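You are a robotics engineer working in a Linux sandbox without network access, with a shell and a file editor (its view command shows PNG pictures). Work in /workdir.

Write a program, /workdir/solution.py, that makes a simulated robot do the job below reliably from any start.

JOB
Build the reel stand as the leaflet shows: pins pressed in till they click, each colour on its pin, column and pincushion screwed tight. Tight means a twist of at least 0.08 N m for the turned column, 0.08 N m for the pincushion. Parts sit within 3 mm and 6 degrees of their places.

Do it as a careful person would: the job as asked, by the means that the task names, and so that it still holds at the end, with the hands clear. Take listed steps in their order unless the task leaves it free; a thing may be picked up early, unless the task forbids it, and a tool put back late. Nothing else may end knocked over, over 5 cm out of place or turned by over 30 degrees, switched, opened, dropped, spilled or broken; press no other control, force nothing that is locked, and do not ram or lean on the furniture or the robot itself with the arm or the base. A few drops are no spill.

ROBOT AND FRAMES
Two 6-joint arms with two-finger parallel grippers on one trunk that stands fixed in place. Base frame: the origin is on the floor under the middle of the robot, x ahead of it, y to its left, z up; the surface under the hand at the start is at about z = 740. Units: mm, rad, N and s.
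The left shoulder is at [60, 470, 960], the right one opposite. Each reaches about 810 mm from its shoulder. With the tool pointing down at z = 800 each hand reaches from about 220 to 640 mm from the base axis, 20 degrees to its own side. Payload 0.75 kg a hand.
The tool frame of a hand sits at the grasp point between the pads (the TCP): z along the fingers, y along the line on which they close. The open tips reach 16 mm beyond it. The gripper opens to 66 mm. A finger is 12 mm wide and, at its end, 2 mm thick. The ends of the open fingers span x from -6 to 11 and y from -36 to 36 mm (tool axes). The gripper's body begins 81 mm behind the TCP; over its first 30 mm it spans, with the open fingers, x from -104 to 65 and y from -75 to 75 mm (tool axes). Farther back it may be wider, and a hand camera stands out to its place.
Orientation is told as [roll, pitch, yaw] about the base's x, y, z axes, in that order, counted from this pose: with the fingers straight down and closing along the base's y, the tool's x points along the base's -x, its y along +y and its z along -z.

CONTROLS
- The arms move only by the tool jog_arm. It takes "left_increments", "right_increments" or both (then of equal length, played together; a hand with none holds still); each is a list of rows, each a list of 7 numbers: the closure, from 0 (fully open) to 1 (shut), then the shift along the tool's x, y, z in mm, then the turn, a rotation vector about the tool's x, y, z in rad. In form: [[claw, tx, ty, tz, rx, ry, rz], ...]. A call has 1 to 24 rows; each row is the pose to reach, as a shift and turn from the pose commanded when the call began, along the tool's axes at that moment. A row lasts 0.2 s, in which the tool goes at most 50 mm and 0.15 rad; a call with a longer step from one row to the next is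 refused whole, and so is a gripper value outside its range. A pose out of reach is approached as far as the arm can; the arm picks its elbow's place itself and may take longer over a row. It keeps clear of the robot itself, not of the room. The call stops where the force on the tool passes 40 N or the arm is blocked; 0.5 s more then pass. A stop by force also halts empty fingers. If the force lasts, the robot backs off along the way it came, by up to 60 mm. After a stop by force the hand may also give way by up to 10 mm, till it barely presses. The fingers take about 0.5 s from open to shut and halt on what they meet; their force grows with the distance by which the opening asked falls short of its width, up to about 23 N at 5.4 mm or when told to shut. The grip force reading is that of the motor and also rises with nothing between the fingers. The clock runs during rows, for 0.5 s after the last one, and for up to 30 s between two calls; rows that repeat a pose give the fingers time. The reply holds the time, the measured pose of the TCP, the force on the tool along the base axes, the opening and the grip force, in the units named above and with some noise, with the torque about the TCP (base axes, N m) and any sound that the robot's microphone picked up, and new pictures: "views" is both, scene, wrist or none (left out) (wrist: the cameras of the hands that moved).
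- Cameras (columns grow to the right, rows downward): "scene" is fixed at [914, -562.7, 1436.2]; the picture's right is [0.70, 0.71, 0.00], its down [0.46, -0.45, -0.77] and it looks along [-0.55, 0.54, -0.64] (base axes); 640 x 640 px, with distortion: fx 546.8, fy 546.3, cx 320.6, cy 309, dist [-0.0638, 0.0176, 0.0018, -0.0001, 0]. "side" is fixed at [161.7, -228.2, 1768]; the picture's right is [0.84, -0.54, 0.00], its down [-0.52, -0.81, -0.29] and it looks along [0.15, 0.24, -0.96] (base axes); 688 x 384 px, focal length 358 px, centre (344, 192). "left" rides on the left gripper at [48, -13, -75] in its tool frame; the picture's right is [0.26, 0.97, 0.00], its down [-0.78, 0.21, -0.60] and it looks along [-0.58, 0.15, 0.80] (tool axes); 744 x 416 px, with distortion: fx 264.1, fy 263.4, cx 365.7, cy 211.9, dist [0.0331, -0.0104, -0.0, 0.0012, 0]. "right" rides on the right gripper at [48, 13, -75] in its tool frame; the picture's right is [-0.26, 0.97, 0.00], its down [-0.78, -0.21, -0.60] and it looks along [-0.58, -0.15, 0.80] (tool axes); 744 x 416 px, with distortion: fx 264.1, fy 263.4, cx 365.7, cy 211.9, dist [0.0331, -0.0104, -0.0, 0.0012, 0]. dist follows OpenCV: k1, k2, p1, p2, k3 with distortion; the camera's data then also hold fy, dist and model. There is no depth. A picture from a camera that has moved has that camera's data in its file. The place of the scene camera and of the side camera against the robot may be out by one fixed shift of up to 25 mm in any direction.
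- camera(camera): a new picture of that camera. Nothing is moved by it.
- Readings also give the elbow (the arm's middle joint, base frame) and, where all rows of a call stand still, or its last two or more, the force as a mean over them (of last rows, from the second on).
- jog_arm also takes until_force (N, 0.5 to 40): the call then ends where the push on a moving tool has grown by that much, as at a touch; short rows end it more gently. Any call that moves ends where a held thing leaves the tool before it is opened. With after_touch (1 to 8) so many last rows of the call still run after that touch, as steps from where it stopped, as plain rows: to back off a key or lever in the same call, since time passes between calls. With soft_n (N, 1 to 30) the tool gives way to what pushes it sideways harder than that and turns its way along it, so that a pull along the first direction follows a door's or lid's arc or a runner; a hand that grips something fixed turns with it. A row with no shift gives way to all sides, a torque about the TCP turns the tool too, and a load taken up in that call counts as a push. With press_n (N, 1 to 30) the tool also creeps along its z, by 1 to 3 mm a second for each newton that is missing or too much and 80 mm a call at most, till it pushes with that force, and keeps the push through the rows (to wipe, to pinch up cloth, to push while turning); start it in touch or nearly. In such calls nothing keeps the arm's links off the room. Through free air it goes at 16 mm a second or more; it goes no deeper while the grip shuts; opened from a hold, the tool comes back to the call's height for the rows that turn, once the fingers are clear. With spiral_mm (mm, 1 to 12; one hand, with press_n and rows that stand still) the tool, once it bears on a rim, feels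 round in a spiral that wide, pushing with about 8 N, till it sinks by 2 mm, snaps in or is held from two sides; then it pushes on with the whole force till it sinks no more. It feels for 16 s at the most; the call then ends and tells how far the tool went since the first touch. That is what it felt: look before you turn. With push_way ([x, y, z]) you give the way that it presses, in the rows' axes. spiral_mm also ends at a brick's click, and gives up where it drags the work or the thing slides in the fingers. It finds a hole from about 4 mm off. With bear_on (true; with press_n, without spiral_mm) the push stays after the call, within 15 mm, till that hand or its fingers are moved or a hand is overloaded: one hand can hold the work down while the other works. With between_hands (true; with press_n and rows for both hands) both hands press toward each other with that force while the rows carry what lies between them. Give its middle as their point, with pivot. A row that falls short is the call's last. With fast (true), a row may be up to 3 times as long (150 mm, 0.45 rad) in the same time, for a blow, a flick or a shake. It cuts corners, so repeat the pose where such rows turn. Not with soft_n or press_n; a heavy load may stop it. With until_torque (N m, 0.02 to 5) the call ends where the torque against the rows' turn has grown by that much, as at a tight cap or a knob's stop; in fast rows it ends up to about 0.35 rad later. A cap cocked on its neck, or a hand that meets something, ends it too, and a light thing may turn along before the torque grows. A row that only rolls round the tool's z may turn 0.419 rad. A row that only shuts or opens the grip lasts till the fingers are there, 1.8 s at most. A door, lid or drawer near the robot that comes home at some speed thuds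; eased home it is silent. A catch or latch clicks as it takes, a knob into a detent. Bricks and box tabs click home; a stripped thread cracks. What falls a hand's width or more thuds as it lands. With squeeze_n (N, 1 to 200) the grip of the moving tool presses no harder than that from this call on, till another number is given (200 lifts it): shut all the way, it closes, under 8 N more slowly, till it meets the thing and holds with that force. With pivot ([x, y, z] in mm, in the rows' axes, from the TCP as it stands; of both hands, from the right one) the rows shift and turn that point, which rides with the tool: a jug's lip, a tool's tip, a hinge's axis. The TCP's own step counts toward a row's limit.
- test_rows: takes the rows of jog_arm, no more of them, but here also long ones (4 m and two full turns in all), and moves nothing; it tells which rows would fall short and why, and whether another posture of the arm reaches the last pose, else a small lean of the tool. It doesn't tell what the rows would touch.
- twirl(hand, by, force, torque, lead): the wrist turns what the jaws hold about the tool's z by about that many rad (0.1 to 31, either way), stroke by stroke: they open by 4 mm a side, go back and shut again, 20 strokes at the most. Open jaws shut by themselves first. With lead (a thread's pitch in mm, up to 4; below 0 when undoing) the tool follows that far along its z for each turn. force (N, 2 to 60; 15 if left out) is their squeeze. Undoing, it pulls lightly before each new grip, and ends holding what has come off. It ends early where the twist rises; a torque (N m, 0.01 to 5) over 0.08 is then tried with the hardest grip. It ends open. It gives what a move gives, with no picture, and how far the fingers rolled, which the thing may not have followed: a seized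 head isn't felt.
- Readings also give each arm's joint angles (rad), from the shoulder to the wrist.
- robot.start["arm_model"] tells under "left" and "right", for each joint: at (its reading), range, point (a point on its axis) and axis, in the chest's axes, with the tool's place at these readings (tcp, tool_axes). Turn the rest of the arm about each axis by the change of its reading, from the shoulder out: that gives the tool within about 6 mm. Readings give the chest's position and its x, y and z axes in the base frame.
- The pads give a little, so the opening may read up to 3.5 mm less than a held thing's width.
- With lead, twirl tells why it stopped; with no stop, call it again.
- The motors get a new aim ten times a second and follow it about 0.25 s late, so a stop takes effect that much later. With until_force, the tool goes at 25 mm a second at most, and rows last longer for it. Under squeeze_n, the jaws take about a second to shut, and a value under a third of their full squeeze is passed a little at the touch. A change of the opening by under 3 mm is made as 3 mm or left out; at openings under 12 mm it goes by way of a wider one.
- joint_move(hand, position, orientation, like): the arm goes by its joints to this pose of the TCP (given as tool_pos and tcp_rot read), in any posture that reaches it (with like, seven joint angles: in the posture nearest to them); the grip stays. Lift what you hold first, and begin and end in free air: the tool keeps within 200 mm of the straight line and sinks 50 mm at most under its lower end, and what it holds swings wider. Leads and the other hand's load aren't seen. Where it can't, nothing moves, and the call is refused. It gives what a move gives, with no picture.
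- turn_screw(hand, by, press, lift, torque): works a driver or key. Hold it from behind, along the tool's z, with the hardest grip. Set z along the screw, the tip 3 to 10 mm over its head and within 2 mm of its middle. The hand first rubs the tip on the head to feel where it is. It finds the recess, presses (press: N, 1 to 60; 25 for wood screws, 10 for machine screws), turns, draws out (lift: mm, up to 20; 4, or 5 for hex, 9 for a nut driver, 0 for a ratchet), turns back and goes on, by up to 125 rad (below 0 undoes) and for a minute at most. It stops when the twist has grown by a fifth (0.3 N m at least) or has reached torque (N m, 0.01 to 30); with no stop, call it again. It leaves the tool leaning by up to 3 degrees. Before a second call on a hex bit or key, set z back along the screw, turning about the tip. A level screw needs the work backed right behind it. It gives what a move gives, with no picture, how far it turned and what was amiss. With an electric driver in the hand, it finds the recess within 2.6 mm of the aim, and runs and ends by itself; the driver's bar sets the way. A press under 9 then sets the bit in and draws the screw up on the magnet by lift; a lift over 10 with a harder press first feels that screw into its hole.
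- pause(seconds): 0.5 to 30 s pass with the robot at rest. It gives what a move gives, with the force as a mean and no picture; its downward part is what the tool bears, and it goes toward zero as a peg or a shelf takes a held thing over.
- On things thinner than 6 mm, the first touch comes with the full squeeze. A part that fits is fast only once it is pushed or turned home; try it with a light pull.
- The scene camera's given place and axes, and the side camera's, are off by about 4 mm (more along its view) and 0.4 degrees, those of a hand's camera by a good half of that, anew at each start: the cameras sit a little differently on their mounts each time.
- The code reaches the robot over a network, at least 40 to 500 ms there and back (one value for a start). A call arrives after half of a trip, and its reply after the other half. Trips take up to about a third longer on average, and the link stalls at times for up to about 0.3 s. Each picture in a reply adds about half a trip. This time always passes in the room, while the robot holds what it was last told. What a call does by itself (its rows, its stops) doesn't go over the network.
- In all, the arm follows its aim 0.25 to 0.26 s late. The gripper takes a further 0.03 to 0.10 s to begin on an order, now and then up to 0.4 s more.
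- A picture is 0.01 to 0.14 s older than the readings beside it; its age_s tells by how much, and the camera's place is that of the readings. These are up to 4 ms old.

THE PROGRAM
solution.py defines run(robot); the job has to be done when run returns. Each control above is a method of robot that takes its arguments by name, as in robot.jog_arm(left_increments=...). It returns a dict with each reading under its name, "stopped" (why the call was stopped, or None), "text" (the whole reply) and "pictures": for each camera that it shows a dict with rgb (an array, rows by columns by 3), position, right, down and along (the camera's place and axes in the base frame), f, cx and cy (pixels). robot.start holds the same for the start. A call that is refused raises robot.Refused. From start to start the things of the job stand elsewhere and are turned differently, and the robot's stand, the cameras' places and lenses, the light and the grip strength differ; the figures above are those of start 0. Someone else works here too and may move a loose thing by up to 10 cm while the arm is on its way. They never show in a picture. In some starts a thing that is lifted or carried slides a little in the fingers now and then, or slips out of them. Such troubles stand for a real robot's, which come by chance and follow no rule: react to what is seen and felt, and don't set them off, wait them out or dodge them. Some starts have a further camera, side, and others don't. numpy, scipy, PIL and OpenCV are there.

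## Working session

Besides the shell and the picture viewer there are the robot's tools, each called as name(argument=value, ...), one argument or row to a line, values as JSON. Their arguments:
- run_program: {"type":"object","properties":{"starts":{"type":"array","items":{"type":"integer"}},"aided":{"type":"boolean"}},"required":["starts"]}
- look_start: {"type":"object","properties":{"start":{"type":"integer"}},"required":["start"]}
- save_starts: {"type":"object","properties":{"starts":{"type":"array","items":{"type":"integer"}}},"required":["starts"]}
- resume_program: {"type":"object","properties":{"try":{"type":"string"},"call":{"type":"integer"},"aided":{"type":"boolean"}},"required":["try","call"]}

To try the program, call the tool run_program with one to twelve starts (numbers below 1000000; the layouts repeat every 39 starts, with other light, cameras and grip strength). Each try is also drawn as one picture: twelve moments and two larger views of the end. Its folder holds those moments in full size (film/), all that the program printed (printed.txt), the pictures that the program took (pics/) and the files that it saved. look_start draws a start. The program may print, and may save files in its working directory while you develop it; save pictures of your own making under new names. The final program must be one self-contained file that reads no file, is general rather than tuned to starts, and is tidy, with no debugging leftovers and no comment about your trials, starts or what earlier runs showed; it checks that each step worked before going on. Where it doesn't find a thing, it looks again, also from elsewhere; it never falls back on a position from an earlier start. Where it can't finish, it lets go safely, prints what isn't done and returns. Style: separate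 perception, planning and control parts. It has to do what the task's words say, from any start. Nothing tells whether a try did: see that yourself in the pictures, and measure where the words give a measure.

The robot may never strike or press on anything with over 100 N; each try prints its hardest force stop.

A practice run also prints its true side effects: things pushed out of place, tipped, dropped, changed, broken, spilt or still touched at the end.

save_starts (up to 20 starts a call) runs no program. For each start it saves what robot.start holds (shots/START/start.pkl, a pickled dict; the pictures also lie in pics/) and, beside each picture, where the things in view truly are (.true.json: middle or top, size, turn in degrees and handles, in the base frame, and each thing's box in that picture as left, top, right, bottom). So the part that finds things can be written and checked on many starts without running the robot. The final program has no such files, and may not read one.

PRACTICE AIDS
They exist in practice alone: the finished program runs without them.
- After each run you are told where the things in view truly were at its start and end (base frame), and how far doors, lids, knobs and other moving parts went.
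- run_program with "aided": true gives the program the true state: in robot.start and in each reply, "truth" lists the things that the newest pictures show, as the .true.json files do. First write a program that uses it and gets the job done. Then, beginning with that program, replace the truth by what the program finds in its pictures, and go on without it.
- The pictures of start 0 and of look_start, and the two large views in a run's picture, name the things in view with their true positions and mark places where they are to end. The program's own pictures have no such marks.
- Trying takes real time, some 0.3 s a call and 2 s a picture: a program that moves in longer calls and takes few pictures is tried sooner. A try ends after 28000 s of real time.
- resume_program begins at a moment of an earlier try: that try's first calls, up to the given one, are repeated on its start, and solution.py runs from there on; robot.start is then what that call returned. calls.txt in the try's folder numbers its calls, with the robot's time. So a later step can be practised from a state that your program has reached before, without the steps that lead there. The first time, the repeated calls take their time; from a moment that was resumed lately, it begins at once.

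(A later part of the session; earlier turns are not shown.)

```bash
cd /workdir; sed -n 1,420p src/c_perception.py
```

```text
# =================================================================================== PERCEPTION

OPPONENTS = np.array([[.25, .35, .2], [1., -1., 0], [.5, .5, -1.]], np.float32).T
PROFILE_STEP, PROFILE_HALF = .5, 10     # profiles across an edge: pixels a sample, samples a side
COLOUR_CAP = .33                        # colours farther apart than this are simply different


def hue(rgb):
    """Colour features that change little with the light."""
    logs = np.log(np.maximum(rgb, 0) + 10)
    return np.stack([logs[..., 0] - logs[..., 1], logs[..., 2] - logs[..., 1], .22 * logs[..., 1]], -1)


def tones(rgb):
    return rgb @ OPPONENTS


def colour_gap(a, b):
    return np.minimum(norm(a - b), COLOUR_CAP)


def mirrored(rays, normals, place):
    """The colours of dull steel at this place: it shows the ceiling or the ground, and is tinted by the ground."""
    level = floor_at(place)
    ground = np.array(COLOURS['oak' if level > 0 else 'table' if level < 0 else 'mat'])
    skyward = .5 + .5 * np.tanh(2.5 * (rays[:, 2:] - 2 * (rays * normals).sum(1)[:, None] * normals[:, 2:]) + .2)
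    return skyward * (105 + .5 * ground) + (1 - skyward) * (18 + .62 * ground)


class Picture:
    """An undistorted picture with its camera's pose T; blind marks pixels that show nothing of use."""

    def __init__(self, shot):
        self.f, self.centre = shot['f'], np.array([shot['cx'], shot['cy']])
        self.size = np.array(shot['rgb'].shape[1::-1])
        ideal = np.array([[self.f, 0, shot['cx']], [0, self.f, shot['cy']], [0, 0, 1]])
        lens = ideal.copy()
        lens[1, 1] = shot.get('fy', self.f)
        u, v = cv2.initUndistortRectifyMap(lens, np.array(shot.get('dist', np.zeros(5)), float), None, ideal,
                                           tuple(self.size), cv2.CV_32FC1)
        self.rgb = cv2.remap(shot['rgb'].astype(np.float32), u, v, cv2.INTER_CUBIC, borderMode=cv2.BORDER_REPLICATE)
        self.blind = (u < 2) | (v < 2) | (u > self.size[0] - 3) | (v > self.size[1] - 3)
        axes = Rotation.from_matrix(np.c_[shot['right'], shot['down'], shot['along']]).as_matrix()
        self.T, self.smooth = pose(axes, shot['position']), self.blurred(.7)

    @property
    def eye(self):
        return self.T[:3, 3]

    def pixels(self, local):
        return local[..., :2] / np.maximum(local[..., 2:], 2) * self.f + self.centre

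    def project(self, points):
        return self.pixels(carry(inv(self.T), points))

    def rays(self, uv):
        return unit(np.concatenate([(uv - self.centre) / self.f, np.ones(uv.shape[:-1] + (1,))], -1)) @ self.T[:3, :3].T

    def shows(self, uv, border=3):
        inside = ((uv > border) & (uv < self.size - 1 - border)).all(-1)
        at = np.where(inside[..., None], uv, 0).round().astype(int)
        return inside & ~self.blind[at[..., 1], at[..., 0]]

    def sample(self, uv, image=None):
        uv = uv.astype(np.float32)
        return cv2.remap(self.rgb if image is None else image, uv[..., 0], uv[..., 1], cv2.INTER_LINEAR,
                         borderMode=cv2.BORDER_REPLICATE)

    def grid(self, step, low=(0, 0), high=None):
        high = self.size if high is None else high
        return np.dstack(np.meshgrid(np.arange(low[0], high[0], step), np.arange(low[1], high[1], step)))

    def render(self, bodies, uv):
        """Depth, index of the body and colour that the models give at these pixels."""
        shape, rays = uv.shape[:-1], self.rays(uv.reshape(-1, 2))
        depth, who = np.full(len(rays), np.inf), np.full(len(rays), -1)
        colour = np.tile(np.array(COLOURS['room'], float), (len(rays), 1))
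        for i, body in enumerate(bodies):
            R = body.T[:3, :3]
            eye = (self.eye - body.T[:3, 3]) @ R
            for solid in body.solids:
                to_centre = R @ (solid.centre - eye)
                beyond = to_centre @ to_centre - solid.radius ** 2
                k = np.flatnonzero(rays @ to_centre > (np.sqrt(beyond) if beyond > 0 else -np.inf))
                if len(k):
                    far, normal, paint = solid.cast(eye, rays[k] @ R)
                    nearer = far < depth[k]
                    k, normal, paint = k[nearer], normal[nearer] @ R.T, paint[nearer]
                    colour[k] = paint * (.62 + .38 * np.maximum(normal[:, 2:], -.3))
                    if (paint < 0).any():
                        colour[k] = np.where(paint < 0, mirrored(rays[k], normal, body.T[:3, 3]), colour[k])
                    depth[k], who[k] = far[nearer], i
        return depth.reshape(shape), who.reshape(shape), colour.reshape(shape + (3,))

    def open_to(self, points, bodies):
        """Which of the points the picture shows with none of the bodies well in front of them."""
        uv = self.project(points)
        return self.shows(uv) & (self.render(bodies, uv)[0] > norm(points - self.eye) - 25)

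    def balance(self, bodies):
        """Scales the colours so that the mat and the table come out as in the models."""
        uv = self.grid(9)
        depth, who, colour = self.render(bodies, uv)
        place = self.eye + self.rays(uv) * np.minimum(depth, 1e4)[..., None]
        floor = (who == 0) & self.shows(uv) & (place[..., 0] < 140) & (np.abs(place[..., 1]) < 440)
        mat = floor & (place[..., 2] > -1)
        use = mat if mat.sum() > 60 else floor
        if use.sum() > 20:
            self.rgb *= np.median(colour[use] / np.maximum(self.sample(uv)[use], 1), axis=0).astype(np.float32)
            self.smooth = self.blurred(.7)

    def outline(self, points, margin):
        """The pixels within margin of the points' convex outline."""
        mask = np.zeros(self.blind.shape, np.uint8)
        cv2.fillConvexPoly(mask, cv2.convexHull(self.project(points).round().astype(np.int32)), 1)
        return cv2.dilate(mask, cv2.getStructuringElement(cv2.MORPH_ELLIPSE, (2 * margin + 1,) * 2)) > 0

    def hide(self, fingers, load=None):
        """Makes the picture blind to the fingers, but not to the top of a slim load between them."""
        hidden = np.any([self.outline(carry(fingers.T, hull.corners), 4) for hull in fingers.solids], axis=0)
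        if load and load.slim:
            hidden &= ~self.outline(carry(load.T, load.skin[load.skin[:, 2] > load.height - 1]), 6)
        self.blind |= hidden

    def blurred(self, sigma):
        return tones(cv2.GaussianBlur(self.rgb, (0, 0), sigma))


class Edges:
    """Points on the edges that the wanted bodies should show, each with the colour profile across it."""

    def __init__(self, picture, bodies, wanted=None, pitch=5):
        found = [(np.zeros((0, 3)), np.zeros((0, 3)), np.zeros(0, int))]
        for i, body in enumerate(bodies):
            local = inv(picture.T) @ body.T
            for solid in body.solids if wanted is None or body in wanted else []:
                centre = carry(local, solid.centre)
                if (np.abs(centre[:2]) - 1.8 * solid.radius < .55 * centre[2] * picture.size / picture.f).all():
                    points, tangents = solid.edges(inv(local)[:3, 3], pitch / picture.f)
                    found.append((carry(local, points), tangents @ local[:3, :3].T, np.full(len(points), i)))
        points, tangents, who = (np.concatenate(column) for column in zip(*found))
        uv = picture.pixels(points)
        across = unit(tangents[:, :2] * points[:, 2:] - points[:, :2] * tangents[:, 2:])[:, ::-1] * [1, -1]
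        k = np.flatnonzero((points[:, 2] > 15) & picture.shows(uv, 6))
        depth, _, colour = picture.render(bodies, uv[k, None] + across[k, None] * np.array([[-.2], [.2]]))
        far = norm(points[k])
        k = k[(np.abs(depth.min(1) - far) < .012 * far + 1) & (norm(tones(colour[:, 0] - colour[:, 1])) > 10)]
        self.points, self.who, self.uv, self.across = points[k], who[k], uv[k], across[k]
        at = (np.arange(2 * PROFILE_HALF) - PROFILE_HALF + .5) * PROFILE_STEP
        between = (at[1:] + at[:-1]) / 2
        blur = np.exp(-.5 * ((between[:, None] - between) / 1.3) ** 2) * PROFILE_STEP / (1.3 * np.sqrt(2 * np.pi))
        colour = picture.render(bodies, self.uv[:, None] + self.across[:, None] * at[:, None])[2]
        self.profile = blur @ np.diff(tones(colour), axis=1)
        self.window = np.exp(-.5 * (between / 2.2) ** 2)

    def search(self, picture, reach):
        """Finds the places across each edge, within reach pixels, that look like its profile."""
        n = int(reach / PROFILE_STEP)
        at = (np.arange(2 * (PROFILE_HALF + n)) - PROFILE_HALF - n + .5) * PROFILE_STEP
        line, along = self.uv[:, None] + self.across[:, None] * at[:, None], self.across[:, None, ::-1] * [-1, 1]
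        seen = np.diff(sum(picture.sample(line + k * along, picture.smooth) for k in (-1.3, 0, 1.3)) / 3, axis=1)
        slide = np.lib.stride_tricks.sliding_window_view
        weighted = (self.profile * self.window[:, None]).astype(np.float32)
        cross = np.einsum('ndci,nic->nd', slide(seen, len(self.window), axis=1), weighted)
        expected = (weighted * self.profile).sum((1, 2))[:, None]
        present = slide((seen ** 2).sum(2), len(self.window), axis=1) @ self.window
        score = cross / np.sqrt(expected * (present + .02 * expected + 3) + 1e-9)
        score *= np.minimum(1, (6 * expected / np.maximum(present, 1e-6)) ** .25)
        a, b, c = score[:, :-2], score[:, 1:-1], score[:, 2:]
        peak = (b > a) & (b >= c) & (b > .45)
        fine = np.where(peak, .5 * (a - c) / np.minimum(a - 2 * b + c, -1e-6), 0)
        self.peak_at, self.peak = (np.arange(1 - n, n) + fine) * PROFILE_STEP, np.where(peak, (b - .45) / .55, 0)
        self.trust = np.clip(np.sqrt(expected[:, 0]) / 7, .15, 1)

    def match(self, offsets, width):
        """For each edge the best place near its offset, and how good it is."""
        merit = self.peak * np.exp(-.5 * ((self.peak_at - offsets[:, None]) / width) ** 2)
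        return self.peak_at[np.arange(len(merit)), merit.argmax(1)], merit.max(1)

    def jacobian(self, picture, origin):
        """How far each edge moves across itself for a twist about origin."""
        depth = self.points[:, 2:]
        rate = np.c_[self.across, -(self.across * self.points[:, :2]).sum(1) / depth[:, 0]] * picture.f / depth
        rate = rate @ picture.T[:3, :3].T
        return np.c_[rate, np.cross(carry(picture.T, self.points) - origin, rate)]


Fit = namedtuple('Fit', 'quality camera_cov covs counts qualities')


def fit(picture, bodies, camera_cov=None, free=None, riders=(), wanted=None, reaches=(8, 4, 2.5), holders=None):
    """Moves the camera and the free bodies (a dict of covariances) till the models' edges lie on the
    picture's. The riders move with the camera, and the bodies in the dict holders with their holders."""
    free, holders = free or {}, holders or {}
    covs = [np.eye(6) * 1e-12 if camera_cov is None else camera_cov] + list(free.values())
    blocks = [slice(6 * i, 6 * i + 6) for i in range(len(covs))]
    prior, moved = np.zeros((6 * len(covs),) * 2), np.zeros(6 * len(covs))
    for block, cov in zip(blocks, covs):
        prior[block, block] = inv(cov)
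    groups = [[leader] + [body for body in bodies if leader in (holders.get(body), holders.get(holders.get(body)))]
              for leader in free]
    for reach in reaches:
        edges = Edges(picture, bodies, wanted)
        if not len(edges.uv):
            return Fit(0., covs[0], free, dict.fromkeys(bodies, 0), dict.fromkeys(bodies, 0.))
        edges.search(picture, reach)
        of = {body: edges.who == i for i, body in enumerate(bodies)}
        standing = ~np.isin(edges.who, [bodies.index(body) for body in riders])
        J = np.hstack([-edges.jacobian(picture, picture.eye) * standing[:, None]] +
                      [edges.jacobian(picture, group[0].T[:3, 3]) * sum(of[body] for body in group)[:, None]
                       for group in groups])
        step = np.zeros(len(moved))
        for width in np.geomspace(reach, max(.9, reach / 5), 8):
            offsets, merit = edges.match(J @ step, width)
            weight = merit * edges.trust / max(1, width / 1.5) ** 2
            information = J.T @ (J * weight[:, None]) + prior
            step = np.linalg.solve(information, J.T @ (weight * offsets) - prior @ moved)
        moved += step
        for block, group in zip(blocks[1:], groups):
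            motion = nudge(group[0].T, step[block]) @ inv(group[0].T)
            for body in group:
                body.T = motion @ body.T
        before, picture.T = picture.T, nudge(picture.T, step[:6])
        for body in riders:
            body.T = picture.T @ inv(before) @ body.T
    good = np.clip((edges.match(J @ step, 1.2)[1] - .1) / .4, 0, 1) * edges.trust
    cov, counts = inv(information), {body: edges.trust[k].sum() for body, k in of.items()}
    return Fit(good.sum() / edges.trust.sum(), cov[:6, :6], {body: cov[b, b] for b, body in zip(blocks[1:], free)},
               counts, {body: good[k].sum() / max(counts[body], 1e-9) for body, k in of.items()})


def likely_camera_poses(picture, bodies, span, count=3):
    """Turns the camera about itself by up to span radians; gives the poses where the edges agree best."""
    edges = Edges(picture, bodies, pitch=9)
    jump = edges.profile.sum(1)
    k = norm(jump) > 15
    if k.sum() < 10:
        return [picture.T]
    points, across, jump, image = edges.points[k], edges.across[k], unit(jump[k]), picture.blurred(2.8)
    angles, turns, scores = np.arange(-span, span + 1e-6, 4 / picture.f), [], []
    for roll in np.linspace(-.6 * span, .6 * span, 9):
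        R = Rotation.from_rotvec([(a, b, roll) for a in angles for b in angles]).as_matrix()
        uv = picture.pixels(points @ R.transpose(0, 2, 1))
        seen = picture.sample(uv + 3 * across, image) - picture.sample(uv - 3 * across, image)
        agree = np.maximum((seen * jump).sum(2), 0) ** 2 / ((seen ** 2).sum(2) + 60)
        scores.append((agree * picture.shows(uv)).mean(1))
        turns.append(R)
    turns, scores, poses = np.concatenate(turns), np.concatenate(scores), []
    for _ in range(count):
        best = turns[scores.argmax()]
        poses.append(picture.T @ pose(best.T))
        scores[norm(turns[:, 2] - best[2]) < 12 / picture.f] = 0
    return poses


def orient(picture, bodies, camera_cov, span):
    """Finds a roughly known camera's pose from the bodies in its picture."""
    results = []
    for T in likely_camera_poses(picture, bodies, span):
        picture.T = T
        results.append((fit(picture, bodies, camera_cov, reaches=(14, 8, 4)).quality, picture.T))
    quality, picture.T = max(results, key=lambda result: result[0])
    return quality


def blueness(picture, points):
    """How blue the picture is at these points, and where it is bright enough to tell."""
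    uv = picture.project(points)
    rgb = picture.sample(uv, cv2.GaussianBlur(picture.rgb, (0, 0), 1))
    usable = picture.shows(uv) & (rgb.max(-1) > .45 * np.percentile(picture.rgb.max(2), 80))
    return np.log((rgb[..., 2] + 10) / (rgb[..., 0] + 10)), usable


def plane(xs, ys, z):
    return np.stack(np.broadcast_arrays(xs[:, None], ys, z), -1).astype(float)


def best_placing(votes, points, pattern, size):
    """The pose on the plane of points at which pattern(x, y) agrees best with the votes."""
    cell, results = points[1, 0, 0] - points[0, 0, 0], []
    window = plane(*(np.arange(-(half // cell), half // cell + 1) * cell for half in size), 0)
    for yaw in np.arange(-.26, .261, .02):
        x, y, _ = np.moveaxis(carry(spin(-yaw), window), -1, 0)
        score = cv2.filter2D(np.float32(votes), -1, pattern(x, y), borderType=cv2.BORDER_CONSTANT)
        results.append((score.max(), shift(*points.reshape(-1, 3)[score.argmax()]) @ spin(yaw)))
    return max(results, key=lambda result: result[0])[1]


def find_mat(picture):
    """The board frame in the robot's base frame, roughly, from the outline of the blue mat."""
    def mat(x, y):
        outside = np.maximum(np.maximum(MAT_X[0] - x, x - MAT_X[1]), np.abs(y) - MAT_Y[1])
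        return np.where((outside < 0) & (np.maximum(np.abs(x), np.abs(y)) > 70), 1., -1. * (outside < 35))

    points = plane(np.arange(0, 1000, 5), np.arange(-900, 900, 5), TABLE_TOP + MAT_THICKNESS)
    blue, usable = blueness(picture, points)
    votes = np.clip((blue - np.percentile(blue[usable], (10, 95)).mean()) / .15, -1, 1) * usable
    return best_placing(votes, points, mat, (280, 460))


def find_easel(pictures):
    """The easel's pose, from where the leaflet's white margin meets the table."""
    def foot(x, y):
        return np.sign(x) * (np.abs(x) < 14) * np.where(np.abs(y) < EASEL_HALF_WIDTH, 1., -1. * (x > 0))

    points, votes = plane(np.arange(MAT_X[1] + 6, 400, 3), np.arange(-500, 500, 3), -MAT_THICKNESS), 0
    for picture in pictures:
        blue, usable = blueness(picture, points)
        votes = votes + np.clip((blue + .1) / .12, -1, 1) * usable
    return shift(z=MAT_THICKNESS) @ best_placing(votes, points, foot, (75, EASEL_HALF_WIDTH + 30))


def find_board(picture, bodies):
    """The board frame in the robot's base frame and how well the bodies fit. Puts the fixed camera's
    picture into the board frame."""
    given = picture.T
    picture.T = inv(find_mat(picture)) @ given
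    orient(picture, bodies, spread(15, .02), .03)
    picture.balance(bodies)
    quality = fit(picture, bodies, spread(5, .01)).quality
    T = given @ inv(picture.T)
    return shift(*T[:2, 3], TABLE_TOP + MAT_THICKNESS) @ spin(np.arctan2(T[1, 0], T[0, 0])), quality


def measure_mount(picture, mount, opening):
    """The hand camera's pose in the frame of the fingers, from the fingers' outlines."""
    grey, share = cv2.GaussianBlur(picture.rgb.mean(2), (0, 0), .7), np.linspace(0, 1, 16)[:, None]
    lines = np.array([(a + share * (b - a) + (0, opening / 2, 0)) * (1, side, 1)
                      for side in (1, -1) for a, b in FINGER_LINES])
    cores = np.repeat([(4, side * (opening / 2 + 2), -10) for side in (1, -1)], 3, axis=0)
    prior, twist = inv(spread(2.2, .002)), np.zeros(6)

    def project(twist, points):
        return picture.pixels(carry(inv(nudge(mount, twist)), points))

    for reach in (22, 14, 8, 5, 3, 2, 2):
        uv = project(twist, lines)
        outward = unit(uv[:, -1] - uv[:, 0])[:, ::-1] * [1, -1]
        outward *= np.sign(((uv.mean(1) - project(twist, cores)) * outward).sum(1))[:, None]
        outward, uv, at = np.repeat(outward, len(share), 0), uv.reshape(-1, 2), np.arange(-reach - 2, reach + 2.1, .5)
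        seen = picture.sample(uv[:, None] + outward[:, None] * at[:, None], grey)
        rise = seen[:, 4:-2] - seen[:, 2:-4]
        score = rise * (seen[:, :-6] < .55 * seen[:, 6:]) * (seen[:, :-6] < .45 * np.percentile(grey, 85))
        i, j = np.arange(len(uv)), np.clip(score.argmax(1), 1, rise.shape[1] - 2)
        a, b, c = rise[i, j - 1], rise[i, j], rise[i, j + 1]
        offset = at[3:-3][j] + .5 * np.clip(.5 * (a - c) / np.minimum(a - 2 * b + c, -1e-6), -1, 1)
        weight = (score[i, j] > 4) * picture.shows(uv, 5) / (1 + (3 * offset / reach) ** 2) ** 2
        weight *= np.repeat([1, 1, .3] * 2, len(share))
        J = np.array([((project(twist + 1e-4 * e, lines).reshape(-1, 2) - uv) * outward).sum(1) * 1e4
                      for e in np.eye(6)]).T
        twist = twist + np.linalg.solve(J.T @ (J * weight[:, None]) + prior, J.T @ (weight * offset) - prior @ twist)
    return nudge(mount, twist), weight.sum() / (4.6 * len(share))


class Calibration:
    """Where an arm's fingers truly are for its joint readings, learnt from its camera's pictures.

    A Kalman filter holds the joints' offsets (6), the shoulder's shift (3), a lasting twist of the
    tool (6) and a twist that holds only near the latest posture (6).
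    """
    LASTING = np.r_[[.02] * 3, [.06] * 3, 15, 15, 3, [1] * 3, [.002] * 3]
    LOCAL = np.r_[[.7] * 3, [.004] * 3]

    def __init__(self, shoulder, side):
        self.nominal_shoulder, self.mount, self.last = shoulder, camera_mount(side), None
        self.x, self.cov = np.zeros(21), np.diag(np.r_[self.LASTING, self.LOCAL] ** 2)

    @property
    def offsets(self):
        return self.x[:6]

    @property
    def shoulder(self):
        return shift(*self.x[6:9]) @ self.nominal_shoulder

    @property
    def tool_twist(self):
        return nudge(pose(), self.x[9:15] + self.x[15:])

    def tool(self, q):
        return self.shoulder @ forward(q + self.offsets)[0] @ self.tool_twist

    def joints(self, T):
        return inverse(inv(self.shoulder) @ T @ inv(self.tool_twist)) - self.offsets

    def jacobian(self, q, point):
        """The twist about point for each joint's turn."""
        _, axes, points = forward(q + self.offsets)
        axes = axes @ self.shoulder[:3, :3].T
        return np.c_[np.cross(axes, point - carry(self.shoulder, points)), axes].T

    def _camera(self, q):
        tool = self.tool(q)
        camera, R = tool @ self.mount, tool[:3, :3]
        by_tool = np.block([[R, skew(tool[:3, 3] - camera[:3, 3]) @ R], [np.zeros((3, 3)), R]])
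        return camera, np.hstack([self.jacobian(q, camera[:3, 3]), np.eye(6, 3), by_tool, by_tool])

    def predict(self, q):
        """The camera's pose and its covariance."""
        kept = np.ones(21)
        kept[15:] = 0 if self.last is None else .9 * np.exp(-norm(q - self.last) / .6)
        self.x, self.last = self.x * kept, q
        self.cov = self.cov * np.outer(kept, kept) + np.diag(np.r_[self.LASTING ** 2 * 1e-5,
                                                                   self.LOCAL ** 2 * (1 - kept[15:] ** 2)])
        camera, H = self._camera(q)
        return camera, H @ self.cov @ H.T

    def correct(self, q, camera, camera_cov):
        """Takes in the camera's pose as fitted under the predicted covariance."""
        start = self.x
        for _ in range(3):
            expected, H = self._camera(q)
            S = H @ self.cov @ H.T
            gain = np.linalg.solve(S, H @ self.cov).T
            self.x = start + gain @ (twist_between(expected, camera) + H @ (self.x - start))
        self.cov = self.cov - .95 * gain @ (S - camera_cov) @ gain.T


def likeness(picture, others, part, slack=0.):
    """How much better the picture is explained with the part than without: in pixels, and as a share
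```

```bash
cd /workdir; sed -n 420,774p src/c_perception.py
```

```text
    """How much better the picture is explained with the part than without: in pixels, and as a share
    of the most that could be expected. The part may first slide by up to slack mm to where that is
    most. None where it is mostly out of sight."""
    uv, scale = picture.project(carry(part.T, part.skin)), norm(part.middle - picture.eye) / picture.f
    if picture.shows(uv).mean() < .35:
        return None
    step = max(1., np.ptp(uv, axis=0).max() / 40)
    n, rim = int(slack / scale / step), 5
    uv = picture.grid(step, uv.min(0) - (n + rim) * step, uv.max(0) + (n + rim + 1) * step)
    (_, who, with_part), (_, behind, without) = picture.render(others + [part], uv), picture.render(others, uv)
    shown, seen, without = picture.shows(uv), hue(picture.sample(uv)), hue(without)
    covered, middle = np.uint8(who == len(others)), np.pad(np.ones(np.subtract(who.shape, 2 * n), bool), n)
    inside = np.nonzero(covered & middle)
    around = np.nonzero((cv2.dilate(covered, np.ones((9, 9))) > cv2.dilate(covered, np.ones((5, 5)))) & middle)
    if shown[inside].sum() < 12:
        return None
    offsets = np.unique(np.linspace(-n, n, 13).round().astype(int))
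    slides, with_part = np.array(list(itertools.product(offsets, offsets))), hue(with_part[inside])
    k = inside[0] + slides[:, 1:], inside[1] + slides[:, :1]
    unexplained = np.where(behind < 0, COLOUR_CAP / 2, colour_gap(seen, without))
    gains = ((unexplained[k] - colour_gap(seen[k], with_part)) * shown[k]).sum(1)
    best = gains.argmax()
    ray = picture.rays(picture.project(part.middle) + slides[best] * step)
    if n and ray[2] < -.3:
        part.T = shift(*(picture.eye + ray * (part.middle - picture.eye)[2] / ray[2] - part.middle)) @ part.T
    most = (np.maximum(colour_gap(without[k][best], with_part), .08) * shown[k][best]).sum()
    k = around[0] + slides[best, 1], around[1] + slides[best, 0]
    spilt = (colour_gap(seen[k], np.median(with_part, axis=0)) < unexplained[k] - .05) & shown[k]
    alone = np.clip(1.6 - 2.2 * spilt.sum() / max(shown[k].sum(), 1), 0, 1)
    return alone * gains[best] * step ** 2 / COLOUR_CAP, alone * gains[best] / max(most, 1.)


def colour_match(part, picture, others):
    """At every other pixel: the models' depth, and how much more it looks like the part than like them."""
    seen, (depth, behind, known) = hue(picture.rgb[::2, ::2]), picture.render(others, picture.grid(2))
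    lathe, known = part.solids[0], np.float32(hue(known))
    areas = norm(lathe.steps) * (lathe.profile[:-1, 0] + lathe.profile[1:, 0]) * (1.2 + lathe.normals[:, 1])
    paint = hue(.9 * np.array(max(lathe.colours, key=lambda colour: areas[(lathe.colours == colour).all(1)].sum())))
    unexplained = np.where(behind < 0, COLOUR_CAP / 2, colour_gap(seen, known))
    if part.shiny:
        paint = known * (.35, .35, 0) + np.maximum(seen, known) * (0, 0, 1)
        unexplained *= 2 * (norm(cv2.morphologyEx(known, cv2.MORPH_GRADIENT, np.ones((3, 3)))) < .1) * (behind == 0)
    match = np.clip(unexplained - (1 + part.shiny) * colour_gap(seen, paint), 0, COLOUR_CAP)
    return np.float32(np.minimum(depth, 1e4)), np.float32(match)


def colour_spots(part, pictures, others, count):
    """The places on the table that stand out by the part's main colour, as (score, spot), the best first.
    A shiny part stands out only by what looks upward."""
    standing = [part.height - 1] if part.shiny else np.array([.25, .5, .75]) * min(part.height, 80)
    layers = [standing] + ([[part.radius + 2]] if part.can_lie else [])
    radius = 6. if part.shiny else max(part.radius, 5)
    floor = plane(np.arange(-270, 260, 2), np.arange(-600, 600, 2), 0)
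    floor[..., 2] = floor_at(floor)
    x, y = np.mgrid[-45:46, -45:46] * 2
    ring = np.abs(np.hypot(x, y) - 1.3 * radius - 16) < 5
    rings = [ring & (a * x + b * y > np.abs(b * x + a * y)) for a, b in ((1, 0), (-1, 0), (0, 1), (0, -1))]
    kernels = [np.hypot(x, y) < .85 * radius] + (rings if part.shiny else [ring])
    disc, *rings = (np.float32(kernel / kernel.sum()) for kernel in kernels)
    total, weights = np.zeros((2, len(layers)) + floor.shape[:2])
    for picture in pictures:
        depth, match = colour_match(part, picture, others)
        for i, heights in enumerate(layers):
            gain = shown = 0
            for height in heights:
                uv, far = picture.project(floor + UP * height), norm(floor + UP * height - picture.eye)
                free = picture.shows(uv) & (picture.sample(uv).max(2) > 30) & (picture.sample(uv / 2, depth) > far - 15)
                share = np.float32(free) / len(heights)
                gain, shown = gain + picture.sample(uv / 2, match) * share / COLOUR_CAP, shown + share
            weight = cv2.filter2D(shown, -1, disc) ** 2 * picture.f / far
            around = np.max([cv2.filter2D(gain, -1, ring) for ring in rings], axis=0)
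            total[i] += weight * (cv2.filter2D(gain, -1, disc) - 2 * around)
            weights[i] += weight
    off_mat = np.maximum(np.maximum(MAT_X[0] - floor[..., 0], floor[..., 0] - MAT_X[1]), abs(floor[..., 1]) - MAT_Y[1])
    score, spots = (total / (weights + .6)).max(0) * np.interp(off_mat, (35, 70), (1, .5)), []
    for other in others:
        if isinstance(other, Part):
            score[norm((floor - other.middle)[..., :2]) < other.radius + radius] = 0
    while len(spots) < count and score.max() > .04:
        spots.append((score.max(), floor.reshape(-1, 3)[score.argmax()] * (1, 1, 0)))
        score[norm((floor - spots[-1][1])[..., :2]) < radius + 15] = 0
    return spots


def resting_poses(part, spot):
    """The ways in which the part could rest with its middle over spot, as (pose, covariance)."""
    floor, half = float(floor_at(spot)), UP * part.height / 2
    edges = [(spot[0] - MAT_X[0], (-1, 0, 0)), (MAT_X[1] - spot[0], (1, 0, 0)),
             (spot[1] - MAT_Y[0], (0, -1, 0)), (MAT_Y[1] - spot[1], (0, 1, 0))]
    inside, outward = min(edges)
    near_edge = abs(inside) < part.radius + 10
    stands = [(EYE, level, spread((5, 5, .3), (.004, .004, .3))) for level in
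              ((0., -MAT_THICKNESS) if near_edge else (floor,))]
    if near_edge:
        lean = np.arctan(1.3 * MAT_THICKNESS / (2 * part.radius))
        stands.append((rot(np.cross(UP, outward) * lean), part.radius * np.sin(lean) - MAT_THICKNESS,
                       spread((5, 5, 1.5), (.1, .1, .3), pivot=half)))
    for R, level, cov in stands:
        yield pose(R, spot * (1, 1, 0) - R @ half * (1, 1, 0) + UP * level), cov
    if part.can_lie:
        for yaw in np.arange(0, np.pi if part.two_way else 2 * np.pi, np.pi / 8):
            R = rot(UP * yaw) @ rot((0, np.pi / 2, 0))
            cov = spread((5, 5, .4), (.01, .04, .25), rot(UP * yaw), R @ half)
            yield pose(R, spot * (1, 1, 0) - R @ half + UP * (floor + part.radius)), cov


def misfit(part):
    """How far the part is from resting on the mat or the table, in mm."""
    skin = carry(part.T, part.skin)
    sunk, afloat = (floor_at(skin, -2) - skin[:, 2]).max(), (skin[:, 2] - floor_at(skin, 2)).min()
    overhanging = part.T[2, 2] > .998 and part.T[2, 3] > floor_at(part.middle, 2) + 3
    return max(sunk, afloat, 6. * overhanging)


def best_turn(picture, part, others):
    """A keyed part's pose, turned about its axis to where the picture shows its pegs: their colours tell
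    where they stand, and their outlines which is which."""
    start, bare, scores = part.T, Body(part.name, part.solids[:1], part.T), 0
    turns = np.array([start @ spin(angle) for angle in np.radians(np.arange(0, 360, 2))])
    for peg in part.solids[1:]:
        axis = peg.at + np.outer(np.linspace(peg.profile[0, 1] + 3, peg.profile[-1, 1] - 1, 8), UP)
        points = axis @ turns[:, :3, :3].transpose(0, 2, 1) + turns[:, None, :3, 3]
        uv = picture.project(points)
        depth, _, behind = picture.render(others + [bare], uv)
        seen, shown = hue(picture.sample(uv)), picture.shows(uv) & (depth > norm(points - picture.eye) - 2)
        scores += ((colour_gap(seen, hue(behind)) - colour_gap(seen, hue(.85 * peg.colours[0]))) * shown).sum(1)
    trials = []
    for i in (scores.argmax() + np.arange(4) * len(turns) // 4) % len(turns):
        part.T = turns[i]
        result = fit(picture, others + [part], free={part: spread(.1, (.001, .001, .05))}, wanted=[part], reaches=(3,))
        trials.append(((result.qualities[part] - .35) * result.counts[part] + 5 * scores[i], part.T))
    part.T = start
    return max(trials, key=lambda trial: trial[0])[1]


def settle(part, picture, others, spot, witnesses=()):
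    """The resting pose near spot that explains the picture best, and further pictures too, as
    (share, pose, covariance)."""
    near = [body for body in others if not isinstance(body, Part) or norm(body.middle - spot) < 160]

    def fitted(picture, T, cov, reaches):
        part.T = T
        return fit(picture, near + [part], free={part: cov}, wanted=[part], reaches=reaches).qualities[part], part.T

    def refined(T, cov):
        if part.keyed:
            fitted(picture, T, cov, (12, 6))
            T = best_turn(picture, part, near)
        quality, T = fitted(picture, T, cov, (6, 4, 2.5))
        pixels, share = likeness(picture, near, part) or (0, 0)
        odds = np.exp(-(misfit(part) / 6) ** 2) * (1 if T[2, 2] > .7 else .8)
        votes = [quality, quality] + [fitted(other, T, spread(2, .03), (3,))[0] for other in witnesses]
        return odds * max(pixels, 0) ** .5 * (.1 + np.mean(votes)), (share + quality) / 2, T, cov

    ranked = []
    for part.T, cov in resting_poses(part, spot):
        seen = likeness(picture, near, part, 14)
        if seen:
            ranked.append((seen[0] + 1e6 * (part.T[2, 2] > .7), part.T, cov))
    results = [refined(T, cov) for _, T, cov in sorted(ranked, key=lambda entry: -entry[0])[:7]]
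    if part.shiny:
        results += [refined(part.flipped(T), cov) for _, _, T, cov in results if T[2, 2] < .7]
    return max(results, key=lambda result: result[0])[1:] if results else (0., None, None)


def brass_share(picture, pin, others):
    """How much of a pin's length in sight looks like brass, which mirrors anything but blue; else None."""
    points = carry(pin.T, np.outer(np.linspace(.3, .95, 14) * pin.height, UP))
    shown = picture.open_to(points, others)
    return (hue(picture.sample(picture.project(points)[None])[0])[shown, 1] < -.35).mean() if shown.sum() > 3 else None


def support(picture, part, others):
    """How well the picture's colours bear a part out at its pose, up to 1; None if it is out of sight.
    On the stand a shiny part mirrors the wood round it, so there its outline counts as well."""
    if part.slim:
        share = brass_share(picture, part, others)
        return share and .8 * share
    T, outline = part.T, 0
    if part.shiny and T[2, 3] > BOSS_TOP:
        play = spread((.5, .5, .2), .01)
        outline = fit(picture, others + [part], free={part: play}, wanted=[part], reaches=(3,)).qualities[part] - .1
        part.T = T
    seen = picture.open_to(carry(T, part.skin[::5]), others).mean() > .6 and likeness(picture, others, part, 7)
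    part.T = T
    return np.clip(seen[1] + outline, -.3, .8) if seen else None


def agreement(part, pictures, others):
    """How well the pictures that show its place bear the part out there, as a mean share."""
    total, weights = 0., .3
    for picture in pictures:
        share, weight = support(picture, part, others), np.sqrt(picture.f / norm(part.middle - picture.eye))
        if share is not None:
            total, weights = total + weight * share, weights + weight
    return total / weights


def clearest(pictures, part, spot, others):
    """The picture that shows a part at this spot best, and up to two more that show it well."""
    around = spot + np.array([(a, b, c) for a in (-1, 1) for b in (-1, 1) for c in (0, 1)]) * part.radius
    clarity = {p: p.open_to(around, others).mean() ** 3 * p.f / norm(spot - p.eye) for p in pictures}
    ranked = sorted(pictures, key=clarity.get, reverse=True)
    return ranked[:1] + [picture for picture in ranked[1:3] if clarity[picture] > .3]


def search(part, pictures, others, count=3):
    """Looks for a loose part anywhere in the pictures; gives the share and the pose at the best place."""
    best = (0., None)
    for score, spot in colour_spots(part, pictures, others, count):
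        picture, *witnesses = clearest(pictures, part, spot, others)
        share, part.T, _ = settle(part, picture, others, spot, witnesses)
        if part.T is not None:
            share = (share + agreement(part, pictures, others) + 2 * score) / 4
            best = max(best, (share, part.T), key=lambda result: result[0])
        if best[0] > .36:
            break
    return best


def refit(picture, bodies, part, guesses, margin):
    """Moves the part to the best of the guesses, given as (pose, covariance), if that fits the picture's
    edges better than its present pose by the margin; tells whether it did."""
    def trial(T, cov, reaches):
        part.T = T
        result = fit(picture, bodies, free={part: cov}, wanted=[part], reaches=reaches)
        return result.qualities[part], result.counts[part], part.T

    start = part.T
    quality, count, _ = trial(start, spread((.1, .1, .3), .003), (2.5,))
    trials = [trial(T, cov, (4, 2.5)) for T, cov in guesses]
    best, T = max(((q * min(1, n / (.6 * count + 1)), T) for q, n, T in trials), key=lambda result: result[0])
    part.T = T if best > quality + margin else start
    return best > quality + margin


def track_load(picture, bodies, load, touched):
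    """Moves a held part to where the picture shows it, if that is clearly elsewhere: it may have slid
    down in the fingers. A pin that has touched something has more likely swayed between the pads, which
    looks much alike. What a shiny part mirrors is easily taken for its edges, so it takes more to tell."""
    pad, across = carry(picture.fingers.T, PAD), picture.fingers.T[:3, 1]
    down = unit(across * across[2] - UP)
    axes, bodies = np.c_[np.cross(across, down), across, down], bodies + [picture.fingers]

    def guess(slide, angle, play, sway):
        T = shift(*pad + slide * down) @ pose(rot(across * angle)) @ shift(*-pad) @ load.T
        return T, spread((.1, .1, play), (.003, sway, .003), axes, pad - T[:3, 3])

    sways = [guess(0, angle, .15, .04) for angle in np.linspace(-.24, .24, 7)]
    if not (touched and load.slim and refit(picture, bodies, load, sways, .1)):
        slides = np.arange(0 if load.slim else -3, load.height - load.grip_height + 12, 3)
        margin = .22 if load.shiny else .18 if touched else .12
        refit(picture, bodies, load, [guess(slide, 0, 1.5, .003) for slide in slides], margin)


def leanings(angle):
    """Rotations by this angle toward eight sides."""
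    return [pose(rot((angle * np.cos(side), angle * np.sin(side), 0))) for side in np.arange(8) * np.pi / 4]


def askew(seat, entry):
    """The poses in which a part can hang askew on top of the peg over its seat."""
    return [seat @ shift(z=entry - 1) @ lean @ shift(z=-2) for lean in leanings(.25) + leanings(.45)]


def is_perched(picture, bodies, part, entry):
    """Whether a part that should be on its seat is clearly higher up; if so, it is moved there."""
    seat, play = part.T, spread((.5, .5, 1.2), (.08, .08, .01), pivot=UP * part.height / 2)
    guesses = [shift(z=height) @ seat for height in np.arange(6, entry + 3, 3)] + askew(seat, entry)
    refit(picture, bodies, part, [(T, play) for T in guesses], .2)
    if (part.T - seat)[2, 3] < 5.5:
        part.T = seat
    return part.T is not seat


def find_lean(picture, bodies, pin):
    """Moves a pin that is loose in its hole to where it leans, if it clearly does."""
    refit(picture, bodies, pin, [(pin.T @ lean, spread((.05, .05, .3), .015)) for lean in leanings(.06)], .2)


class Scene:
    """All that is known of the things on the table. holders tells what each built-in part sits on."""
    BASE_PLAY = spread((.7, .7, .05), (.0005, .0005, .006))
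    TIER_PLAY = spread((.25, .25, .1), (.002, .002, .02))

    def __init__(self):
        self.board, self.base, self.easel = make_board(), make_base(), make_easel()
        self.pins = [make_pin(f'pin {k + 1}') for k in range(len(HOLDERS))]
        self.reels = {colour: make_reel(colour) for colour in (*LARGE_REELS, *SMALL_REELS)}
        self.column, self.tier, self.thimble, self.cushion = make_column(), make_tier(), make_thimble(), make_cushion()
        self.parts = [*self.pins, self.tier, self.cushion, self.column, *self.reels.values(), self.thimble]
        self.holders = {}

    def known(self, *but):
        bodies = [self.board, self.base, self.easel, *self.parts]
        return [body for body in bodies if body.T is not None and body not in but]

    @property
    def tier_turn(self):
        """How far the tier is turned from the base."""
        local = inv(self.base.T) @ self.tier.T
        return np.arctan2(local[1, 0], local[0, 0])

    @property
    def turntable(self):
        """The tier and all that it carries."""
        return [self.tier] + [part for part, holder in self.holders.items() if holder is self.tier]

    def turn_tier(self, angle):
        """Notes that the tier sits on the column at this turn."""
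        motion = self.base.T @ shift(z=TIER_SEAT) @ spin(angle) @ inv(self.tier.T)
        for body in self.turntable:
            body.T = motion @ body.T

    def find_turn(self, picture):
        """The tier turns at a touch: tries it at other turns too, and keeps one that fits clearly better."""
        start, changes, trials = self.tier_turn, [0, -.11, .11, -.22, .22], []
        if self.turntable == [self.tier]:
            changes.append(twist_between(self.tier.T, best_turn(picture, self.tier, self.known(self.tier)))[5])
        for change in changes:
            self.turn_tier(start + change)
            result = fit(picture, self.known() + [picture.fingers], free={self.tier: spread(.1, (.001, .001, .05))},
                         wanted=self.turntable, reaches=(6, 3), holders=self.holders)
            score = (result.quality - .35) * sum(result.counts.values())
            trials.append((score - 15, self.tier_turn) if change else (score, start))
        self.turn_tier(max(trials)[1])

    def see(self, arm, free=None):
        """Takes in the hand's newest picture: corrects the arm's calibration, the stand and the free
        parts (a dict of covariances). Gives the picture and the fit."""
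        picture, calibration = Picture(arm.reply['pictures'][arm.name]), arm.calibration
        picture.T, cov = calibration.predict(arm.q)
        riders = [make_fingers(arm.opening + (1.2 if arm.claw == 1 else 0), arm.tool)]
        if arm.load:
            arm.load.T = arm.tool @ arm.in_hand
            riders.append(arm.load)
        picture.hide(*riders)
        free = {self.base: self.BASE_PLAY, **(free or {})}
        if self.tier in self.holders:
            self.turn_tier(self.tier_turn)
            free.setdefault(self.tier, self.TIER_PLAY)
        landmarks = [self.board, *free, *(part for part in self.holders if part not in (self.thimble, self.cushion))]
        doubt = np.sqrt(np.trace(cov[3:, 3:]))
        if doubt > .035:
            orient(picture, [self.board, self.base], cov, min(2 * doubt, .2))
        picture.balance(self.known())
        result = fit(picture, self.known() + riders[:1], cov, free, riders, landmarks, holders=self.holders)
        if result.quality > .3:
            calibration.correct(arm.q, picture.T, result.camera_cov)
        for body in free:
            body.cov = result.covs[body]
        picture.fingers = riders[0]
        if self.tier in self.holders and result.counts[self.tier] > 10:
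            self.find_turn(picture)
        return picture, result
```

```bash
cd /workdir; cat dev/hp1.py; cat dev/hp2.py; cat dev/common.py; grep -n "def versus" -A14 dev/hook.py; grep -n "def make_pin" -A12 src/b_models.py; grep -n "PIN_SEAT\|BOSS_TOP\|HOLDER" src/b_models.py
```

```text
exec(open('/workdir/dev/replay.py').read())
import re
out=[]
for d in sorted(glob.glob('/workdir/runs/0[23]*/dev.log')):
    run=d.split('/')[-2]
    if int(run[:3])<21: continue
    touched=False; lines=open(d).read().split('\n')
    for i,l in enumerate(lines):
        if l.startswith('>> sink pin'): touched=True
        m=re.match(r'#(\d+) see .*held err\[(.*?)\] tilt (\d+)/(\d+)',l)
        if m:
            n=int(m[1])
            try: p=pickle.load(open(f'/workdir/runs/{run}/see/{n:04d}.pkl','rb'))
            except Exception: continue
            if p['load'] and p['load'].startswith('pin '):
                err=np.array(m[2].split(),float)
                out.append(dict(run=run,n=n,touched=touched,err=err,tilt=int(m[3]),true=int(m[4]),refit=lines[i+1] if lines[i+1].startswith('REFIT') else ''))
        if ' see ' in l: touched=False
pickle.dump(out,open('/workdir/dev/hp1.pkl','wb'))
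print(len(out))
for o in out:
    if abs(o['err'][2])>1.3 or abs(o['tilt']-o['true'])>2 or o['refit']: print(o['run'],o['n'],'T' if o['touched'] else ' ',o['err'],o['tilt'],o['true'],re.sub(' +',' ',o['refit'][22:]).split('yaw')[0])
exec(open('/workdir/dev/replay.py').read())
# cut strips round held pins; keep them with the camera in the fingers' frame
out=[]
for o in pickle.load(open('/workdir/dev/hp1.pkl','rb')):
    try: sc,a,free=load_see(o['run'],o['n'])
    except Exception as e: continue
    p=Picture(a.reply['pictures'][a.name]); tool=a.calibration.tool(a.q)
    p.T=a.calibration.mount
    uv=p.project(carry(a.in_hand,[(0,0,0),(0,0,57)])); c=uv.mean(0).round().astype(int)
    x0,y0=c[0]-60,max(c[1]-140,0)
    out.append(dict(o,rgb=np.clip(p.rgb[y0:y0+280,x0:x0+120]+.5,0,255).astype(np.uint8),f=p.f,centre=p.centre-(x0,y0),mount=a.calibration.mount,in_hand=a.in_hand,tool=tool,arm=a.name,opening=a.opening))
    CALLS.clear() if len(CALLS)>2 else None
pickle.dump(out,open('/workdir/dev/hp2.pkl','wb')); print(len(out))
import os
os.environ['OMP_NUM_THREADS']=os.environ['OPENBLAS_NUM_THREADS']='1'
import sys,pickle,glob,json,time
sys.path.insert(0,'/workdir')
from tools_m import montage
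for _f in sorted(glob.glob('/workdir/src/[a-z]_*.py')): exec(compile(open(_f).read(),_f,'exec'))
def angle_between(a,b): return float(np.arctan2(norm(np.cross(a,b)),a@b))
def wrap(a): return (a+np.pi)%(2*np.pi)-np.pi
np.set_printoptions(precision=1,suppress=True,linewidth=170)
def truth(s):
    th={}
    for f in glob.glob(f'/workdir/shots/{s%39}/pics/*.true.json'):
        for t in json.load(open(f))['things']: th[(t['name'],tuple(t['centre']))]=t
    return list(th.values())
def centre(s):
    b=[t for t in truth(s) if 'board' in t['name']][0]['centre'];return np.array([b[0]+45,b[1],746])
RUNS=[('006_start1',1),('006_start4',4),('006_start8',8),('006_start13',13),('007_start3',3),('007_start5',5),('007_start12',12),('007_start22',22),('007_start29',29),('007_start38',38)]
def stream(path):
    out=[]
    with open(path,'rb') as f:
        while True:
            try: out.append(pickle.load(f))
            except EOFError: return out
def readq(r,h):
    side=1 if h=='right' else -1
    return inverse(pose(Rotation.from_euler('xyz',r[h+'_tcp_rot']).as_matrix()@DOWN,np.array(r[h+'_tool_pos'])-(60,-470*side,960)))
42:def versus(part):
43-    t = true_of(part)
44-    if t is None or part.T is None: return ''
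45-    return f'err{(part.middle - t[0]).round(1)} tilt {np.degrees(np.arccos(np.clip(part.T[2, 2], -1, 1))):.0f}/{t[1]} yaw {np.degrees(np.arctan2(part.T[1, 0], part.T[0, 0])):.0f}/{t[2]:.0f}'
46-def overlay(picture, bodies):
47-    im = cv2.resize(np.clip(picture.rgb * 1.25, 0, 255).astype(np.uint8)[..., ::-1], None, fx=2, fy=2, interpolation=cv2.INTER_CUBIC)
48-    for u, v in Edges(picture, bodies).uv: cv2.circle(im, (int((2 * u + .5) * 16), int((2 * v + .5) * 16)), 14, (0, 255, 0), -1, cv2.LINE_AA, 4)
49-    return im
50-def snap(scene): return {b.name: (b.T, b.cov) for b in [scene.base, scene.easel] + scene.parts}
51-_see = Scene.see
52-def see(self, arm, free=None):
53-    os.makedirs('see', exist_ok=True); t0 = time.process_time(); tag = f'see/{PROXY.n:04d}'
54-    while os.path.exists(tag + '.pkl'): tag += 'b'
55-    pickle.dump(dict(poses=snap(self), cal=arm.calibration.__dict__, q=arm.q, opening=arm.opening, name=arm.name, load=arm.load and arm.load.name, claw=arm.claw,
56-                     in_hand=arm.in_hand, free={p.name: c for p, c in (free or {}).items()}, fitted={p.name: h.name for p, h in self.holders.items()},
223:def make_pin(name):
224-    profile = [(0, 0), (2.3, 0), (3, .7), (3, 53.9), (1.5, 57), (0, 57)]
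225-    return Part(name, [Lathe([(*point, 'polished') for point in profile])], 25, 6)
226-
227-
228-def make_reel(colour):
229-    r, h, thread, label_out, label_in, bore, grip = ((16.8, 41.9, 15.7, 14.9, 4.9, 3.4, 31) if colour in LARGE_REELS
230-                                                     else (11.3, 27.9, 10.2, 9.5, 4.4, 3, 19))
231-    profile = [(bore, 0, 'beech'), (label_in, 0, colour), (label_out, 0, 'beech'), (r, 0, 'beech'),
232-               (r, 3.3, 'beech'), (thread, 3.3, colour), (thread, h - 3.3, 'beech'), (r, h - 3.3, 'beech'),
233-               (r, h, 'beech'), (label_out, h, colour), (label_in, h, 'beech'), (bore, h, 'dark'), (bore, 0)]
234-    return Part(colour + ' reel', [Lathe(profile)], grip, 2 * r, two_way=True)
235-
166:BASE_TOP, BOSS_TOP, STUD_TOP, HOLDER_TOP = 15., 24.7, 27.8, 12.
169:PIN_SEAT, COLUMN_SEAT, TIER_SEAT = 16.1, 16.2, 92.3      # heights of their undersides once they are home
171:HOLDERS = [(50, 150 + 55 * k) for k in range(4)]
202:    holder = [(9.9, 0, 'beech'), (9.9, HOLDER_TOP, 'beech'), (3.4, HOLDER_TOP, 'dark'), (3.4, .1, 'dark'), (0, .1)]
203:    return Body('board', solids + [Lathe(holder, at) for at in HOLDERS], pose())
210:    boss = [(12.4, BASE_TOP, 'walnut'), (12.4, BOSS_TOP - .4, 'walnut'), (12, BOSS_TOP, 'walnut'),
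211:            (3.33, BOSS_TOP, 'dark'), (3.33, 16, 'dark'), (0, 16)]
```

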